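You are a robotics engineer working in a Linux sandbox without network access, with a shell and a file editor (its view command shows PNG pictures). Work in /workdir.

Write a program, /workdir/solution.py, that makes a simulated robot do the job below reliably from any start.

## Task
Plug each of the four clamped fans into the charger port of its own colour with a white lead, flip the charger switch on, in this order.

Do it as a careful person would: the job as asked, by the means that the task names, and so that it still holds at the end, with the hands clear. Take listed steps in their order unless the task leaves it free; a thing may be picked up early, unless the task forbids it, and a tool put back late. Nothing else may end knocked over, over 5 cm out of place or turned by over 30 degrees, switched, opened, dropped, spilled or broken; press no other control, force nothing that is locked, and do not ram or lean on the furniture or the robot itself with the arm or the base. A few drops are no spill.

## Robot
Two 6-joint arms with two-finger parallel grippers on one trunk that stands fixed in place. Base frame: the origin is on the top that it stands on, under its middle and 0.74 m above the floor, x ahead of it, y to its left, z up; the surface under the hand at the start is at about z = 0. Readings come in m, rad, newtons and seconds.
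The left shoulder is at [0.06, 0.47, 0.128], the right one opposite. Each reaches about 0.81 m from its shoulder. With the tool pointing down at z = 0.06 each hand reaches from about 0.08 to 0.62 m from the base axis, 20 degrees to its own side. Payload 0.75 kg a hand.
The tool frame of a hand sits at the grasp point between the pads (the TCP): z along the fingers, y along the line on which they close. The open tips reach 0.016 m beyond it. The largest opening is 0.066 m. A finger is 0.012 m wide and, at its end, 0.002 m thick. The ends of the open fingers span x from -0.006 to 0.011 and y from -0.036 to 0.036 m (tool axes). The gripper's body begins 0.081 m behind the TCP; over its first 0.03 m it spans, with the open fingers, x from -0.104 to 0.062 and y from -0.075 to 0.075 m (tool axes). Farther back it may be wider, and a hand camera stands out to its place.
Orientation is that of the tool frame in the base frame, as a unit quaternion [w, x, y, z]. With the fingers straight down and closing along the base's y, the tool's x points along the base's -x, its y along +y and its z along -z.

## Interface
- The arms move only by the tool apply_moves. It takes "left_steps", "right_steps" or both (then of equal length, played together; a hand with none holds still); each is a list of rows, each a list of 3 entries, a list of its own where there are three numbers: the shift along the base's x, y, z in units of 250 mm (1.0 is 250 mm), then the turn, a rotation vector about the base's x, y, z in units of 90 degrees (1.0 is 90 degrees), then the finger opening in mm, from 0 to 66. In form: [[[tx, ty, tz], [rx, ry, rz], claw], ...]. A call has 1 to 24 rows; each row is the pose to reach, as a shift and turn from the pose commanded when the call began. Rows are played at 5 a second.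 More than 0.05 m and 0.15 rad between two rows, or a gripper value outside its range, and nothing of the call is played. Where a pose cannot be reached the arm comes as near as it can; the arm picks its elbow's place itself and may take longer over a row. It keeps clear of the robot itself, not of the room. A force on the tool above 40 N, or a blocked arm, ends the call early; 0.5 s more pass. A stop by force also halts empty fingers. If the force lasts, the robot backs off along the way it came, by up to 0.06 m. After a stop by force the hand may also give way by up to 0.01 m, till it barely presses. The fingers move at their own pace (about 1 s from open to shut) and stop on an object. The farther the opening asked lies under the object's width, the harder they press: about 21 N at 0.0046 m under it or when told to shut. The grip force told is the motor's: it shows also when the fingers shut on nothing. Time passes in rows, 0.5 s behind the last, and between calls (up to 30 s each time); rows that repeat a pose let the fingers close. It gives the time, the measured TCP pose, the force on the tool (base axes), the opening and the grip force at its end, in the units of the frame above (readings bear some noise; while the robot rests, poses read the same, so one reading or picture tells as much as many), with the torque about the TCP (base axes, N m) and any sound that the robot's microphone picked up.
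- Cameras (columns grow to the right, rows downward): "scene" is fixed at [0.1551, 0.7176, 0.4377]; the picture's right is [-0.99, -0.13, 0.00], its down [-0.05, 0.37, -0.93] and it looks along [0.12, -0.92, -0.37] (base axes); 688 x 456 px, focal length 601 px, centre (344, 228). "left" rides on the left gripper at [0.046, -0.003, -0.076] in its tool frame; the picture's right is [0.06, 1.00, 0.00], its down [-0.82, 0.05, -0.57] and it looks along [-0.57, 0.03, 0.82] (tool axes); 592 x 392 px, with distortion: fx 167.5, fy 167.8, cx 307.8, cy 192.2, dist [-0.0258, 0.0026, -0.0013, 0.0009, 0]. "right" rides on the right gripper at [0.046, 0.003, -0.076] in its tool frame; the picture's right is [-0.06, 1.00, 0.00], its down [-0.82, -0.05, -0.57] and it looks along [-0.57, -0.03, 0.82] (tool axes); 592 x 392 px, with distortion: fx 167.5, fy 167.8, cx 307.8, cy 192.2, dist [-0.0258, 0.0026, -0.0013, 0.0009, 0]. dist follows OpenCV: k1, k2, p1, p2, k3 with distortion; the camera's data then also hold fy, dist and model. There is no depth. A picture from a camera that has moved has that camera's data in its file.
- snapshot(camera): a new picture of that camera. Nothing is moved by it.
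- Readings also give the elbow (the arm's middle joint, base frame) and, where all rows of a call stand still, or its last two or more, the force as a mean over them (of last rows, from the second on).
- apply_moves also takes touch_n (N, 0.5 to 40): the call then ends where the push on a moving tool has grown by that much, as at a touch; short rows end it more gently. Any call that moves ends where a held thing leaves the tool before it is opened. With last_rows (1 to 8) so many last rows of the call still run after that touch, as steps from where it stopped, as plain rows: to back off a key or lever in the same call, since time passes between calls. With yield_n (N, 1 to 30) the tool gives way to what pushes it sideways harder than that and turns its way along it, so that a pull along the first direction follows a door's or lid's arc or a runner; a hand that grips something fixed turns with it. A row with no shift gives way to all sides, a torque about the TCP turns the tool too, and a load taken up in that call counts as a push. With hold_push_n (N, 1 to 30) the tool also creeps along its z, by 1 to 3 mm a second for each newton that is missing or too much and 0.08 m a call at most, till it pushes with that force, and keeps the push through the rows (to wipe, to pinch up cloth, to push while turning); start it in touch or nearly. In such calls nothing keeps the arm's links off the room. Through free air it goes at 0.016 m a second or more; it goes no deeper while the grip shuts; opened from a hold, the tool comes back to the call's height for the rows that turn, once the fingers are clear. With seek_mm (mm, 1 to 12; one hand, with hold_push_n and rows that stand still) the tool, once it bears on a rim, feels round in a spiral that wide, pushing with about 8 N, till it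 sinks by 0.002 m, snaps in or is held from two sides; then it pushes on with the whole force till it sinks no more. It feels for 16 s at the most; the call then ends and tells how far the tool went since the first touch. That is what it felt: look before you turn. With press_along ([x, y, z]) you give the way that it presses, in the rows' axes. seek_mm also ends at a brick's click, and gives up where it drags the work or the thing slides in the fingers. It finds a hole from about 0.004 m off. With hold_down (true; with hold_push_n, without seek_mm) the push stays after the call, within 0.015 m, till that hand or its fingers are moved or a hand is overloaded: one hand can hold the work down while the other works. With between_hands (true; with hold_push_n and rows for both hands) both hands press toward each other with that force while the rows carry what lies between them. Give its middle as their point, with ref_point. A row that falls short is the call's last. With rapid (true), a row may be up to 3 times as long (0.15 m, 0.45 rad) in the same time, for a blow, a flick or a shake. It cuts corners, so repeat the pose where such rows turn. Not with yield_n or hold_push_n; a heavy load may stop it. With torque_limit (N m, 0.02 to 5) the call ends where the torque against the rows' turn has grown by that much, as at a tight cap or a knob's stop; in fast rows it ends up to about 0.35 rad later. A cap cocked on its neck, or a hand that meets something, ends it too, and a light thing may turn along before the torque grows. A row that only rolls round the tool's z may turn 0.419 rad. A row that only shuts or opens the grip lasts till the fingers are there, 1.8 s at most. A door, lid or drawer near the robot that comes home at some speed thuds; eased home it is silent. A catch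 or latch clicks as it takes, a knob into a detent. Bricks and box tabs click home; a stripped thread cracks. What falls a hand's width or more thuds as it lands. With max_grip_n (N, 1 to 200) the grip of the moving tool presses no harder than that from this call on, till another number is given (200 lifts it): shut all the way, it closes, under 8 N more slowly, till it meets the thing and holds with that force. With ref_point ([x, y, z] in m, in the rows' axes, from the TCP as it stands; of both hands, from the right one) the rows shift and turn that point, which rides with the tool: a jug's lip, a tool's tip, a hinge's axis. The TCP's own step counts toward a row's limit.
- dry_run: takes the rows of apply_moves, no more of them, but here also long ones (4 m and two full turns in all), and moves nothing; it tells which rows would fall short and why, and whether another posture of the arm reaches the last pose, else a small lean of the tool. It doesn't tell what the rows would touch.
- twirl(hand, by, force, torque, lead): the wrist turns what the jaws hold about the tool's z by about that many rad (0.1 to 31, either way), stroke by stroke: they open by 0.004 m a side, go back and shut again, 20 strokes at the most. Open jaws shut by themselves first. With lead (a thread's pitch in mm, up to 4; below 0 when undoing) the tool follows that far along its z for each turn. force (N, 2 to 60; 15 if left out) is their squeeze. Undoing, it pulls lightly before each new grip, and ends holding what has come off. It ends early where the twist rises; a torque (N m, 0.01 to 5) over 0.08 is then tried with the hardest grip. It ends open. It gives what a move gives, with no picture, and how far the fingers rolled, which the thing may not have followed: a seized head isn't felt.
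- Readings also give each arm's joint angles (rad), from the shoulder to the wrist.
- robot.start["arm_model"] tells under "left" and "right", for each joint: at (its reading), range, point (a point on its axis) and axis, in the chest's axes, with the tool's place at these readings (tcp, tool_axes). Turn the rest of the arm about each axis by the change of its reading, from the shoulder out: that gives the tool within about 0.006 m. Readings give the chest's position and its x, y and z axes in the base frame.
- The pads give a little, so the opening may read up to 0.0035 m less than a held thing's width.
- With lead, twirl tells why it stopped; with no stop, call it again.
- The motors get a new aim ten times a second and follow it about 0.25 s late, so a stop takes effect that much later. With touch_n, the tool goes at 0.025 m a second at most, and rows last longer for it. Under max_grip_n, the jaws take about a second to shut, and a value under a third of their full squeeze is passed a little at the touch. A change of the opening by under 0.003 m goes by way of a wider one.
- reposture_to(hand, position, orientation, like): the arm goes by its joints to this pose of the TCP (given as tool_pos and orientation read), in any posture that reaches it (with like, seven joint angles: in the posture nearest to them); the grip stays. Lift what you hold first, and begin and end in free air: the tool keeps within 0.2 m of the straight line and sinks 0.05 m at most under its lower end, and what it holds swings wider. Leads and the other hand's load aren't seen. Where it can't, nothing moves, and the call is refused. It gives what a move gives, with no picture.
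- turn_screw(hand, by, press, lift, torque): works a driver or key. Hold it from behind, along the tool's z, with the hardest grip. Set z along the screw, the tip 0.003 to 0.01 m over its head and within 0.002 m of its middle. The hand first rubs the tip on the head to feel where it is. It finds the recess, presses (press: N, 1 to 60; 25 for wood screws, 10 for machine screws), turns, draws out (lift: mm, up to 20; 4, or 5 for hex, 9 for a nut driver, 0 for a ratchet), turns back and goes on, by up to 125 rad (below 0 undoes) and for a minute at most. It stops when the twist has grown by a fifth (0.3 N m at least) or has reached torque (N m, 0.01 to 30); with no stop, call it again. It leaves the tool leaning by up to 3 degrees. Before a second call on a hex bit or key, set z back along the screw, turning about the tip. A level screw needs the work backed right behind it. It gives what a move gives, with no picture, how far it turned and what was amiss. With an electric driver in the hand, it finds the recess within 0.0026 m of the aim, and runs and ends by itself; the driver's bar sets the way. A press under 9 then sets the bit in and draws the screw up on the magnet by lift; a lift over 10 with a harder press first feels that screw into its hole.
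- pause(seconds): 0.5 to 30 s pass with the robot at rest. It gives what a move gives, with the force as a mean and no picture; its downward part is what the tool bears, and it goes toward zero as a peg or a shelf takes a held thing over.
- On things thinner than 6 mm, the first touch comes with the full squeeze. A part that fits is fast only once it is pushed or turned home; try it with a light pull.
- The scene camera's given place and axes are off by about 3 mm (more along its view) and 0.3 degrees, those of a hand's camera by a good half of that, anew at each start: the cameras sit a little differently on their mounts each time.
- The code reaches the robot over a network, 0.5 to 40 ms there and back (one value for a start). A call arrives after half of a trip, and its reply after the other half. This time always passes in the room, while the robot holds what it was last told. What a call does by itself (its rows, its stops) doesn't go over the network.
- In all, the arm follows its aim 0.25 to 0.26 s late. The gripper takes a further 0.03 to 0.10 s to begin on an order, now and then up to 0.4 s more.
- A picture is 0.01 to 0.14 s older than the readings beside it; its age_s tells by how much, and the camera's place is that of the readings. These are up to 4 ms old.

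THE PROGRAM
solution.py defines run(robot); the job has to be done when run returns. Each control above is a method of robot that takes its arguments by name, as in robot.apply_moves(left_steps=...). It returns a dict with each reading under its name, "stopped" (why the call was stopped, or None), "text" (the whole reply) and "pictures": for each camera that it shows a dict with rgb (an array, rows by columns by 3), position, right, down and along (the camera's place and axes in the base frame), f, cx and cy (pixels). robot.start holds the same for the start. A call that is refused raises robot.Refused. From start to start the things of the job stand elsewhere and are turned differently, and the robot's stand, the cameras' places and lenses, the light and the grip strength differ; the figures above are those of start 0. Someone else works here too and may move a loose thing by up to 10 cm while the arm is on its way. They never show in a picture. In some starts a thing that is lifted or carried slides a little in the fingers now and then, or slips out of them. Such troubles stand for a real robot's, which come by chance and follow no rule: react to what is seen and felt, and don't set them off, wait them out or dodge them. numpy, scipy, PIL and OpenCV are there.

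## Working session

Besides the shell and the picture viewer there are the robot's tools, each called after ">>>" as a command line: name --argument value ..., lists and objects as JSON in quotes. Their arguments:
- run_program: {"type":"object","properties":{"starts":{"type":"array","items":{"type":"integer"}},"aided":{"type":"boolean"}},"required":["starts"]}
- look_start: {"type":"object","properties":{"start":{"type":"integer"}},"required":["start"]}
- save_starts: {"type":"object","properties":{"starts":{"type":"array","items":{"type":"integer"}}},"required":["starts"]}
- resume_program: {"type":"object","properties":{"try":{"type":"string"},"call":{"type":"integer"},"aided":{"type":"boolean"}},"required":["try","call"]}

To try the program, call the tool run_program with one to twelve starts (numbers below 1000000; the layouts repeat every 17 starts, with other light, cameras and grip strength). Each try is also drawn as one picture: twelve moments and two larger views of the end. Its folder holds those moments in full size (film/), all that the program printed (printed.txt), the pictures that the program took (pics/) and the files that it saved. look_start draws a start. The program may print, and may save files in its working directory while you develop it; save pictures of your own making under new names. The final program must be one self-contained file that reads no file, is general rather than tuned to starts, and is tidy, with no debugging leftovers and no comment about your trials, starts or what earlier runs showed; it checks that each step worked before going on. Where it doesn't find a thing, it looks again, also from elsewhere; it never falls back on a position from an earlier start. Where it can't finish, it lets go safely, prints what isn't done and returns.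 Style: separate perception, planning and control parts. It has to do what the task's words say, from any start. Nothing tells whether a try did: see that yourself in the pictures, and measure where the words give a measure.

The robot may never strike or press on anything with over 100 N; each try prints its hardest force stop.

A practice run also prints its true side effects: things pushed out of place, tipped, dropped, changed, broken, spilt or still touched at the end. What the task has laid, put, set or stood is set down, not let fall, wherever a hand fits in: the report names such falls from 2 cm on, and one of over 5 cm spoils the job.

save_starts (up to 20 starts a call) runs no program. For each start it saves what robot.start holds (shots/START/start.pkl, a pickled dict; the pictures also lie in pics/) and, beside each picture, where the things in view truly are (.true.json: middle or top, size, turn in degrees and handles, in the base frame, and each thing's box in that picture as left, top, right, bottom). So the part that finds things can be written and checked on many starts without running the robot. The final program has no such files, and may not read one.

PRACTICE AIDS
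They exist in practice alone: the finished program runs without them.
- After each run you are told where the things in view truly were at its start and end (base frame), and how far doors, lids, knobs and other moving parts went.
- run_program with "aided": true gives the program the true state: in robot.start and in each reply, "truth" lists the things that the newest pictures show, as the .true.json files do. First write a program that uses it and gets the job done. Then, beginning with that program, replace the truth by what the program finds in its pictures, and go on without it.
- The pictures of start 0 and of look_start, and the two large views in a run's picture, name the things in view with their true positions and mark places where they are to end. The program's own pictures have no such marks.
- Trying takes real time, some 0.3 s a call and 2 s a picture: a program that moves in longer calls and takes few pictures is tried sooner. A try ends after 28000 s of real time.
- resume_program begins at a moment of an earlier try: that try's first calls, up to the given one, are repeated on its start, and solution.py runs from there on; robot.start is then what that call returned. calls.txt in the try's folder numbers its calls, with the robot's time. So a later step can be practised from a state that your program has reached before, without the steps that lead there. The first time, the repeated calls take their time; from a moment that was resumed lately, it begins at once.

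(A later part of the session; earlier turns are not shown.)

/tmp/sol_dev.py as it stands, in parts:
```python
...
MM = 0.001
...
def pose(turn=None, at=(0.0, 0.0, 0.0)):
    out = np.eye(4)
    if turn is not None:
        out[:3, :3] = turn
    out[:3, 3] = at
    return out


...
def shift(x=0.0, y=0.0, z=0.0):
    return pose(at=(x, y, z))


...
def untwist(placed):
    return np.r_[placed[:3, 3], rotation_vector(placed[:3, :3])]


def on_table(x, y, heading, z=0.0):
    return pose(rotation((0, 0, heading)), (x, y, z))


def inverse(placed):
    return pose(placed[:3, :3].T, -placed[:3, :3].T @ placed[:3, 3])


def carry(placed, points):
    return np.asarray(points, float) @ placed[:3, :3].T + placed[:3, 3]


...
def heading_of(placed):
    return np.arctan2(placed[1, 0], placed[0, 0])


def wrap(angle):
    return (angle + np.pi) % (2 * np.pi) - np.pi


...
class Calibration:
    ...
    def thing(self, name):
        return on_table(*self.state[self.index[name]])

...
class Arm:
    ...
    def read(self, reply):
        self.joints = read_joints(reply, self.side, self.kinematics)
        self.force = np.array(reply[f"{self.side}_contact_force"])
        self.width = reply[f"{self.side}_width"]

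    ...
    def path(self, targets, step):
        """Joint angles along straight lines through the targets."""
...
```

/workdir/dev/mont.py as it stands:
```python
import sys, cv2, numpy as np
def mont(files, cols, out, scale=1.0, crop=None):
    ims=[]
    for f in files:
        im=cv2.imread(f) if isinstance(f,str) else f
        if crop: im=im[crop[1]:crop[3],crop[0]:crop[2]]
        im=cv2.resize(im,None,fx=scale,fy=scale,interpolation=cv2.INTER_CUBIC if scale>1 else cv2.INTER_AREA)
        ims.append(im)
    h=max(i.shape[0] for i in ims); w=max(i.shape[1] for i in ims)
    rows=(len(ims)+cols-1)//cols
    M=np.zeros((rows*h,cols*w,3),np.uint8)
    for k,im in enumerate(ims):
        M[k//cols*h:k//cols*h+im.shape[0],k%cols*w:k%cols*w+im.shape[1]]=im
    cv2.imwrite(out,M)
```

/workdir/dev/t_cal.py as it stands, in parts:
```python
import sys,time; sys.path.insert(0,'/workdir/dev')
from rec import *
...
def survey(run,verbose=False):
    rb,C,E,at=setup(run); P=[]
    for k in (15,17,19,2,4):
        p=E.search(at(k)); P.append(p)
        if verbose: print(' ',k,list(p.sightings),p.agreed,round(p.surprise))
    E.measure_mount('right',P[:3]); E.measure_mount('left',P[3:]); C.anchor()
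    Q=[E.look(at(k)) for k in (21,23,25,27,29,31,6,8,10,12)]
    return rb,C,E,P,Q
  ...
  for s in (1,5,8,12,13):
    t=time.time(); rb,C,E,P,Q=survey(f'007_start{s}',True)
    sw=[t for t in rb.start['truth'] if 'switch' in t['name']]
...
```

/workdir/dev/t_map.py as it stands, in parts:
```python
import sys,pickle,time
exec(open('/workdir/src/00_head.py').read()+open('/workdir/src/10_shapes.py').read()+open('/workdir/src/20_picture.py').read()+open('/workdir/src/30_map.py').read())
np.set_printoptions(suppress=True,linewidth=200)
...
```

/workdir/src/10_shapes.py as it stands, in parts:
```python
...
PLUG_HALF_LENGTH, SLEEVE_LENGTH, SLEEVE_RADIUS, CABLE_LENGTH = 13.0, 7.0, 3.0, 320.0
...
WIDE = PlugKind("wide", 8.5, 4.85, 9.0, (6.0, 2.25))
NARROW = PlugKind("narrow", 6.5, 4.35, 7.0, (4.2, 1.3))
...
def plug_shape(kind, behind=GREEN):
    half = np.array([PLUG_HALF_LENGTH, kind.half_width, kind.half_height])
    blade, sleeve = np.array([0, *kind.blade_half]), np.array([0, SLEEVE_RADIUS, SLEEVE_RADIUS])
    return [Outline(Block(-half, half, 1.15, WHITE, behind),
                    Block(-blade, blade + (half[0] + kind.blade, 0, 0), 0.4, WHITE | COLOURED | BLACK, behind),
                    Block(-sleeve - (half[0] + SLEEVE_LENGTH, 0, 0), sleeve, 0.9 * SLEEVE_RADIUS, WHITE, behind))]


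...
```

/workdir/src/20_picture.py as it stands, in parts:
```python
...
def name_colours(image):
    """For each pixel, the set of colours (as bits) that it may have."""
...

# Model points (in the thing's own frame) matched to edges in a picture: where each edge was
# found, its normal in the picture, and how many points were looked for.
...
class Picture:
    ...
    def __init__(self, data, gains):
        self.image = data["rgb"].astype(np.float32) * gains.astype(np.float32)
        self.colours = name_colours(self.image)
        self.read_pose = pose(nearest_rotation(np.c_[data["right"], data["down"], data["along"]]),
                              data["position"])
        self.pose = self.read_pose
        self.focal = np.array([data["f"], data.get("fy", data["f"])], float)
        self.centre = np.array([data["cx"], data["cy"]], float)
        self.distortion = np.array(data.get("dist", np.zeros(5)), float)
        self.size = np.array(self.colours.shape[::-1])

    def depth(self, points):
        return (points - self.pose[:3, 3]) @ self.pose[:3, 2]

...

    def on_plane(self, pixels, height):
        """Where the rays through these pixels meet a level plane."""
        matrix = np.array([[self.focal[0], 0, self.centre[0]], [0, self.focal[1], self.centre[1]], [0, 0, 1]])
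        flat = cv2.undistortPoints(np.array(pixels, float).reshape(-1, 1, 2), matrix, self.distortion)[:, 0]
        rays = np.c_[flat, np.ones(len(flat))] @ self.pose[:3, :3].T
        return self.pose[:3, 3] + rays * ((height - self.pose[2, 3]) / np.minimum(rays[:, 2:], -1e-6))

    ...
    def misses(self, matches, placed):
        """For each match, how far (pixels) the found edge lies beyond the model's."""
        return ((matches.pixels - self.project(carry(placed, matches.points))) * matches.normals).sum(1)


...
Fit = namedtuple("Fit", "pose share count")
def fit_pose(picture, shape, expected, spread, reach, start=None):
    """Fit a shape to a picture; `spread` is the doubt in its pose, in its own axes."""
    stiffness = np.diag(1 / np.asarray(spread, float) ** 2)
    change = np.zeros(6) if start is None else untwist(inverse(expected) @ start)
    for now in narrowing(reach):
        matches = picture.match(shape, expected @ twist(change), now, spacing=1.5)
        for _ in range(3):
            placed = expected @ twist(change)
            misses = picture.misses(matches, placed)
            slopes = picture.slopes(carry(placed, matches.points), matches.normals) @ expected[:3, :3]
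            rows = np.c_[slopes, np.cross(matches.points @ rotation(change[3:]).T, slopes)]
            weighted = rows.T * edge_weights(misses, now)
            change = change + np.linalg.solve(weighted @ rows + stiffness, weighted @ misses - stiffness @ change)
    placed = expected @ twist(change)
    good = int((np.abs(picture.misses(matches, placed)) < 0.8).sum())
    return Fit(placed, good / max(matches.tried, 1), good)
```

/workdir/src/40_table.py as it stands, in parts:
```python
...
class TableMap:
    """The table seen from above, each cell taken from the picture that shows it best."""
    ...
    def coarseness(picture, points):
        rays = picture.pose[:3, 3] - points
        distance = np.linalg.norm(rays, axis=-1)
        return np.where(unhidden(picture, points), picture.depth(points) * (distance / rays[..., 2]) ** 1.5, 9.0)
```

View /workdir/view/a.png

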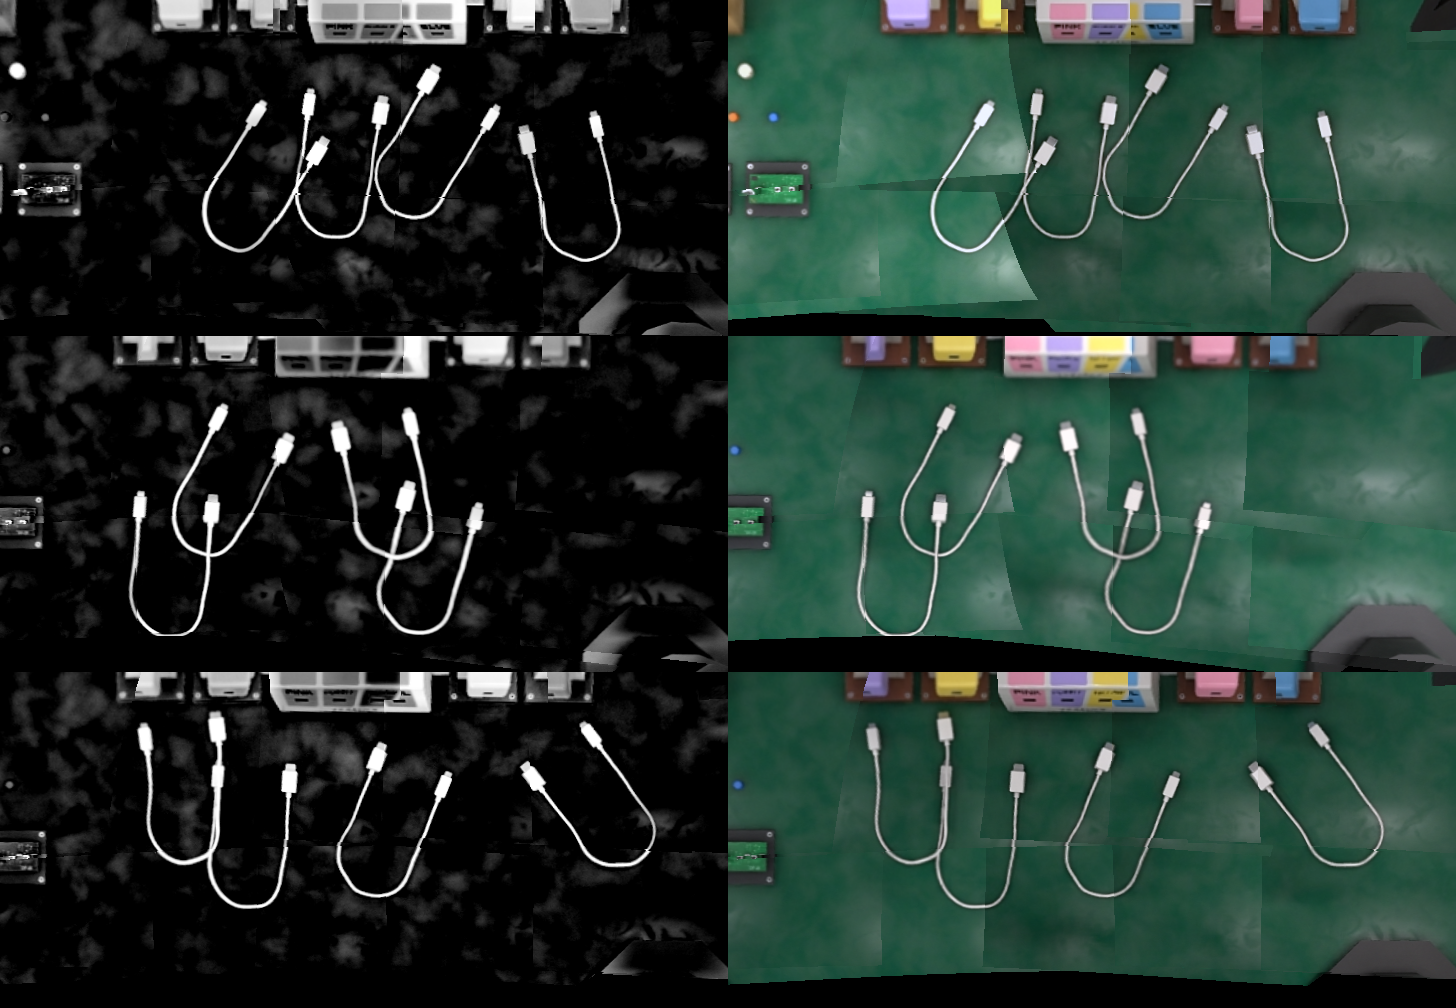

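```bash
cd /workdir; python3 - <<'E'
s=open('src/20_picture.py').read()
s=s.replace('''# Model points (in the thing''','''def paleness(image):
    """For each pixel, from 0 to 1, how far it stands out white from the table round it."""
    least = image.min(2)
    ground = cv2.morphologyEx(cv2.GaussianBlur(least, (0, 0), 1.0), cv2.MORPH_OPEN, np.ones((51, 51)))
    contrast = (least - cv2.blur(ground, (15, 15))) / (least + 30)
    return np.clip(2.2 * contrast - 0.35, 0, 1) * np.clip(4.0 * least / (image.max(2) + 1) - 1.6, 0, 1)


# Model points (in the thing''')
s=s.replace('''        self.colours = name_colours(self.image)
''','''        self.colours, self.pale = name_colours(self.image), paleness(self.image)
''')
s=s.replace('''    good = int((np.abs(picture.misses(matches, placed)) < 0.8).sum())
    return Fit(placed, good / max(matches.tried, 1), good)''','''    good = np.exp(-(picture.misses(matches, placed) / 0.9) ** 2).sum()
    return Fit(placed, good / max(matches.tried, 1), good)''')
s=s.replace('''    def on_plane(self''','''    def pixel_size(self, point):
        """How many metres a pixel spans at a point."""
        return self.depth(point) / self.focal[0]

    def on_plane(self''')
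open('src/20_picture.py','w').write(s)
E
cat >> src/40_table.py <<'E'

    def at(self, points, unseen=0.0):
        """The paleness at points given by x and y."""
        cells = np.moveaxis((points[..., :2] - self.low) / self.CELL, -1, 0)
        layer = np.where(self.seen, self.pale, unseen)
        return ndimage.map_coordinates(layer, cells, order=1, cval=unseen)

    def best_pictures(self, point, count):
        ranked = sorted(self.pictures, key=lambda picture: self.coarseness(picture, point))
        return [picture for picture in ranked[:count] if self.coarseness(picture, point) < 1.0]

    def lumps(self):
        """Places of white things that are too thick to be cable."""
        disc = cv2.getStructuringElement(cv2.MORPH_ELLIPSE, (7, 7))
        thick = cv2.GaussianBlur(cv2.morphologyEx(self.pale, cv2.MORPH_OPEN, disc), (0, 0), 4.0)
        peaks = (thick == cv2.dilate(thick, np.ones((9, 9)))) & (thick > 0.42)
        return [self.points[i, j] for i, j in np.argwhere(peaks)]


@dataclass(eq=False)
class Plug:
    kind: PlugKind
    pose: np.ndarray
    quality: float

    @property
    def at(self):
        return self.pose[:3, 3]

    @property
    def tail(self):
        return carry(self.pose, (-(PLUG_HALF_LENGTH + SLEEVE_LENGTH) * MM, 0, 0))


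def plug_stencil():
    """Points (plug's frame) and weights: white on the body and the cable, dark round them."""
    points, weights = [], []
    for xs, ys, weight in ((np.arange(-11, 12, 2), (-5, -2, 2, 5), 2.0), (np.arange(-33, -14, 2), (0,), 0.7),
                           (np.arange(-12, 13, 3), (-13, 13), -0.8), (np.arange(-26, -17, 2), (-7, 7), -0.6),
                           ((15, 17), (-3, 0, 3), 0.3), ((26, 29, 32), (-3, 0, 3), -0.5)):
        cells = [(x * MM, y * MM, 0) for x in xs for y in ys]
        points += cells
        weights += [weight / len(cells)] * len(cells)
    return np.array(points), np.array(weights) / 3.0


LYING = np.array([4 * MM, 4 * MM, 0.7 * MM, 0.05, 0.03, 0.15])


def fit_lying_plug(picture, kind, placed, slack):
    """Fit a plug that lies on the table, within about `slack` of where it is expected."""
    level = on_table(placed[0, 3], placed[1, 3], heading_of(placed), kind.half_height * MM)
    reach = np.clip(slack / picture.pixel_size(level[:3, 3]), 2.5, 9.0)
    fits = [fit_pose(picture, plug_shape(kind), level, LYING, reach, level @ shift(x=along * slack))
            for along in (0.0, -0.8, 0.8)]
    return max(fits, key=lambda fit: fit.share)


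def find_plugs(table, keep):
    """The loose plugs on a table map; `keep` says at which places one can lie."""
    stencil, weights = plug_stencil()
    headings = np.radians(np.arange(0, 360, 7.5))
    turned = np.array([carry(on_table(0, 0, heading), stencil) for heading in headings])
    nearby = np.array([(x * MM, y * MM, 0) for x in range(-8, 9, 2) for y in range(-8, 9, 2)])
    plugs = []
    for lump in filter(keep, table.lumps()):
        scores = table.at(lump + nearby[:, None, None] + turned[None], 0.3) @ weights
        first = scores.max(0).argmax()
        if scores.max() < 0.55:
            continue
        pictures, options = table.best_pictures(lump, 2), []
        for way, kind in product((first, (first + len(headings) // 2) % len(headings)), (WIDE, NARROW)):
            place = lump + nearby[scores[:, way].argmax()]
            fits = [fit_lying_plug(pictures[0], kind, on_table(*place[:2], headings[way]), 3.5 * MM)]
            fits += [fit_pose(other, plug_shape(kind), fits[0].pose, LYING / 3, 3.0) for other in pictures[1:]]
            share = np.average([fit.share for fit in fits], weights=(2, 1)[:len(fits)])
            options.append(Plug(kind, fits[0].pose, 0.6 * share + 0.4 * scores[:, way].max()))
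        options.sort(key=lambda plug: -plug.quality)
        options[0].options = options
        plugs.append(options[0])
    kept = []
    for plug in sorted(plugs, key=lambda plug: -plug.quality):
        if plug.quality > 0.4 and all(np.linalg.norm(plug.at - other.at) > 12 * MM for other in kept):
            kept.append(plug)
    return kept


def trace_cable(table, start, ends):
    """Follow the cable from a plug. For each of the other plugs: the cost of the best way to it
    that is about as long as a cable, and that way's points."""
    step, width = 4 * MM, 900
    bends = np.radians([-21, -14, -8, -3, 0, 3, 8, 14, 21])
    places, headings = start.tail[None, :2], np.array([heading_of(start.pose) + np.pi])
    costs, last_bends, trails = np.zeros(1), np.zeros(1), places[:, None]
    best = [(np.inf, None)] * len(ends)
    for count in range(1, int(1.15 * CABLE_LENGTH * MM / step)):
        parents = np.repeat(np.arange(len(costs)), len(bends))
        bend = np.tile(bends, len(costs))
        headings = headings[parents] + bend
        way = np.c_[np.cos(headings), np.sin(headings)]
        places = places[parents] + step * way
        dark = 1 - (table.at(places, 0.45) + table.at(places - step / 2 * way, 0.45)) / 2
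        costs = costs[parents] + dark ** 2 + 1.5 * bend ** 2 + 1.5 * (bend - last_bends[parents]) ** 2
        cells = np.c_[np.round(places / (2 * MM)), np.round(wrap(headings) / 0.12)].astype(int) @ (1000003, 1009, 1)
        order = np.argsort(costs)
        chosen = order[np.sort(np.unique(cells[order], return_index=True)[1])][:width]
        places, headings, costs, last_bends = places[chosen], headings[chosen], costs[chosen], bend[chosen]
        trails = np.concatenate([trails[parents[chosen]], places[:, None]], axis=1)
        for k, end in enumerate(ends):
            total = (costs + (np.linalg.norm(places - end.tail[:2], axis=1) / (3 * MM)) ** 2
                     + (wrap(headings - heading_of(end.pose)) / 0.4) ** 2
                     + ((count * step / MM - CABLE_LENGTH) / 8) ** 2)
            if total.min() < best[k][0]:
                best[k] = total.min(), trails[total.argmin()]
    return best
E
cat > dev/t_tab.py <<'E'
import sys; sys.path.insert(0,'/workdir/dev')
from t_cal import *
from mont import mont
ims=[]
for s in (1,12,5,8,13):
    rb,C,E,P,Q=survey(f'007_start{s}'); t=time.time()
    sw=[t for t in rb.start['truth'] if 'switch' in t['name']][0]['centre']; F=C.thing('charger')@inverse(shift(sw[0]-0.0555,sw[1]+0.063))
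    T=TableMap(Q,(0.08,-0.58),(0.5,0.40)); t1=time.time()
    plugs=find_plugs(T,lambda p:carry(inverse(C.thing('charger')),p)[0]<-0.008); t2=time.time()
    TP=[t for t in rb.start['truth'] if 'plug' in t['name']]
    plugs.sort(key=lambda p:-p.at[1])
    for p in plugs:
        tt=min(TP,key=lambda t:np.linalg.norm(carry(F,t['centre'])-p.at)); tp=F@on_table(*tt['centre'][:2],np.radians(tt['yaw']+90),tt['centre'][2]); d=untwist(inverse(tp)@p.pose)
        print(s,p.kind.name[0],tt['name'][0],(d[:3]*1000).round(1),round(np.degrees(d[5])),[(o.kind.name[0],round(float(o.quality),2)) for o in p.options])
    N=[p for p in plugs if p.kind is NARROW]; W=[p for p in plugs if p.kind is WIDE]
    im=(T.pale*255).astype(np.uint8)[...,None].repeat(3,2).copy()
    for n in N:
        b=trace_cable(T,n,W); print('   ',[(round(float(c),1),len(tr)*4-4) for c,tr in b]); c,tr=min(b,key=lambda x:x[0])
        cv2.polylines(im,[((tr-T.low)/T.CELL)[:,::-1].round().astype(np.int32)],False,tuple(int(v) for v in np.random.randint(0,200,3)),1)
    print('times',round(t1-t,1),round(t2-t1,1),round(time.time()-t2,1)); ims.append(im[::-1,::-1])
mont(ims,2,'/workdir/view/a.png')
E
export OMP_NUM_THREADS=1 OPENBLAS_NUM_THREADS=1; python3 dev/t_tab.py
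```

```text
1 n n [-135.7  320.9   -0.7] -110 [('n', 0.44), ('w', 0.37), ('n', 0.36), ('w', 0.32)]
1 n n [-109.3  277.2   -0.7] -113 [('n', 0.44), ('n', 0.4), ('w', 0.38), ('w', 0.36)]
1 n n [-0.1 -0.7 -0.7] 0 [('n', 0.91), ('w', 0.74), ('n', 0.72), ('w', 0.61)]
1 n n [-1.   0.  -0.8] 0 [('n', 0.89), ('n', 0.71), ('w', 0.62), ('w', 0.59)]
1 w w [-1.8 -0.2 -1.3] 0 [('w', 0.92), ('w', 0.68), ('n', 0.64), ('n', 0.55)]
1 w w [-1.8 -0.6 -0.4] 0 [('w', 0.9), ('w', 0.71), ('n', 0.7), ('n', 0.58)]
1 w w [-0.8 -0.2 -0.3] 0 [('w', 0.91), ('n', 0.69), ('w', 0.67), ('n', 0.56)]
1 n n [-0.1 -0.4 -0.8] 0 [('n', 0.89), ('n', 0.71), ('w', 0.59), ('w', 0.54)]
1 w w [-2.1 -0.4 -0.3] 0 [('w', 0.8), ('n', 0.67), ('w', 0.62), ('n', 0.54)]
1 n n [-0.3  0.2 -0.7] 1 [('n', 0.95), ('n', 0.75), ('w', 0.69), ('w', 0.62)]
    [(22310.8, 28), (29720.9, 28), (35102.5, 28), (55787.7, 28)]
    [(17699.5, 32), (24013.9, 32), (27595.6, 156), (47729.3, 156)]
    [(3.3, 332), (527.4, 364), (1999.9, 364), (7032.2, 364)]
    [(577.4, 292), (3.6, 332), (113.7, 364), (2800.1, 364)]
    [(547.1, 240), (22.8, 288), (4.0, 332), (1503.9, 68)]
    [(7307.9, 360), (3225.7, 364), (1915.0, 364), (3.3, 332)]
times 4.6 2.9 2.0
12 n n [-1.4  0.3 -0.8] 0 [('n', 0.85), ('n', 0.73), ('w', 0.67), ('w', 0.57)]
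12 w w [-2.1  0.3 -1.1] 0 [('w', 0.97), ('w', 0.73), ('n', 0.69), ('n', 0.55)]
12 n n [-0.9 -0.  -0.7] -1 [('n', 0.93), ('n', 0.75), ('w', 0.68), ('w', 0.52)]
12 w w [-1.4  0.1 -0.1] 0 [('w', 0.9), ('n', 0.66), ('w', 0.63), ('n', 0.56)]
12 w w [-0.9 -0.1 -0. ] 0 [('w', 0.94), ('n', 0.65), ('w', 0.64), ('n', 0.47)]
12 n w [-70.4   2.2  -0.6] -87 [('n', 0.43), ('n', 0.41), ('w', 0.35), ('w', 0.34)]
12 w w [-0.5  0.8 -0.3] 0 [('w', 0.88), ('w', 0.7), ('n', 0.61), ('n', 0.51)]
12 n n [ 0.   0.2 -0.6] 0 [('n', 0.94), ('n', 0.77), ('w', 0.66), ('w', 0.59)]
12 n n [ 0.3  0.1 -0.6] 0 [('n', 0.91), ('n', 0.74), ('w', 0.65), ('w', 0.56)]
    [(2.1, 328), (591.1, 364), (2201.9, 364), (3941.7, 364)]
    [(143.4, 232), (2.9, 328), (468.3, 360), (2547.3, 356)]
    [(3110.6, 320), (615.4, 240), (129.4, 244), (207.1, 300)]
    [(3299.7, 288), (638.6, 348), (2.0, 328), (97.3, 244)]
    [(3476.4, 340), (1317.3, 364), (415.1, 364), (2.3, 328)]
times 3.2 2.8 1.9
5 n n [ 24.5 198.3  -0.7] -127 [('n', 0.44), ('n', 0.37), ('w', 0.32), ('w', 0.32)]
5 n n [-0.2  0.5 -0.7] 0 [('n', 0.93), ('n', 0.74), ('w', 0.62), ('w', 0.54)]
5 n n [-70.8  -0.3  -0.7] -178 [('n', 0.54), ('n', 0.45), ('w', 0.45), ('w', 0.37)]
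5 w w [-0.5  0.2 -0.1] 0 [('w', 0.87), ('w', 0.7), ('n', 0.65), ('n', 0.52)]
5 n n [-0.3  0.1 -0.5] 2 [('n', 0.82), ('n', 0.79), ('w', 0.62), ('w', 0.62)]
5 w w [-1.4  0.2 -0.3] 0 [('w', 0.88), ('n', 0.68), ('w', 0.64), ('n', 0.58)]
5 w w [-2.  -0.2 -0.3] 0 [('w', 0.92), ('w', 0.74), ('n', 0.7), ('n', 0.62)]
5 n n [ 0.   0.3 -0.8] 0 [('n', 0.94), ('n', 0.76), ('w', 0.72), ('w', 0.59)]
5 w w [-1.2  0.9 -0.3] 1 [('w', 0.88), ('w', 0.69), ('n', 0.69), ('n', 0.61)]
5 n n [-0.7  0.9 -0.7] 0 [('n', 0.94), ('n', 0.78), ('w', 0.64), ('w', 0.62)]
    [(11541.9, 28), (19123.5, 28), (28594.2, 28), (57712.1, 28)]
    [(2.1, 328), (687.9, 276), (2714.2, 356), (12690.7, 356)]
    [(243.9, 208), (668.9, 264), (3326.9, 204), (16539.5, 204)]
    [(696.5, 288), (3.4, 332), (844.0, 360), (10084.8, 340)]
    [(3124.8, 320), (499.7, 264), (4.0, 332), (2859.0, 28)]
    [(16052.6, 364), (9441.4, 364), (3971.3, 364), (3.3, 332)]
times 2.4 2.9 1.6
8 n n [-0.8 -0.2 -0.6] 0 [('n', 0.95), ('n', 0.78), ('w', 0.7), ('w', 0.57)]
8 w w [-2.5  0.3 -0.2] 1 [('w', 0.96), ('w', 0.76), ('n', 0.68), ('n', 0.58)]
8 n n [-0.5  0.4 -0.7] -1 [('n', 0.92), ('n', 0.75), ('w', 0.66), ('w', 0.57)]
8 w w [-1.5 -0.5 -0.3] 0 [('w', 0.91), ('n', 0.68), ('w', 0.65), ('n', 0.53)]
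8 w w [-1.9 -0.6 -0.1] 0 [('w', 0.88), ('w', 0.68), ('n', 0.64), ('n', 0.52)]
8 n n [-1.2 -0.3 -0.6] 0 [('n', 0.9), ('n', 0.71), ('w', 0.66), ('w', 0.52)]
8 w w [-1.5 -0.2 -0.1] 0 [('w', 0.91), ('w', 0.71), ('n', 0.65), ('n', 0.57)]
8 n n [-1.4 -1.2 -0.7] -1 [('n', 0.93), ('n', 0.79), ('w', 0.71), ('w', 0.63)]
    [(2.0, 328), (1324.4, 348), (8081.7, 364), (19021.7, 348)]
    [(598.0, 152), (3.1, 328), (1958.9, 364), (8667.0, 364)]
    [(4425.3, 228), (600.1, 236), (3.1, 328), (1913.7, 28)]
    [(15329.6, 236), (6796.2, 252), (2390.9, 316), (2.6, 328)]
times 1.5 3.1 1.4
13 n n [-0.6 -0.4 -0.6] 0 [('n', 0.89), ('n', 0.72), ('w', 0.63), ('w', 0.58)]
13 w w [-1.5  0.2 -0.2] 0 [('w', 0.9), ('n', 0.66), ('w', 0.64), ('n', 0.55)]
13 n n [-0.6 -0.7 -0.6] 0 [('n', 0.9), ('n', 0.71), ('w', 0.66), ('w', 0.5)]
13 w w [-1.  -0.2 -0.3] 0 [('w', 0.93), ('n', 0.67), ('w', 0.63), ('n', 0.56)]
13 w w [-1.2  0.2 -0.2] 0 [('w', 0.92), ('n', 0.7), ('w', 0.66), ('n', 0.6)]
13 n n [-0.4 -0.5 -0.7] 1 [('n', 0.89), ('w', 0.72), ('n', 0.71), ('w', 0.6)]
13 w w [-1.2  0.5 -0.1] 0 [('w', 0.95), ('w', 0.73), ('n', 0.61), ('n', 0.58)]
13 n n [ 0.3  0.2 -0.8] 0 [('n', 0.9), ('n', 0.76), ('w', 0.73), ('w', 0.61)]
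    [(2.2, 328), (3531.8, 360), (5630.7, 360), (19945.4, 324)]
    [(1019.3, 120), (3.3, 332), (138.6, 352), (6779.4, 336)]
    [(3639.6, 248), (109.8, 324), (3.5, 332), (2487.5, 56)]
    [(19941.1, 360), (6345.8, 364), (4063.9, 364), (3.7, 328)]
times 2.0 3.1 1.5
```

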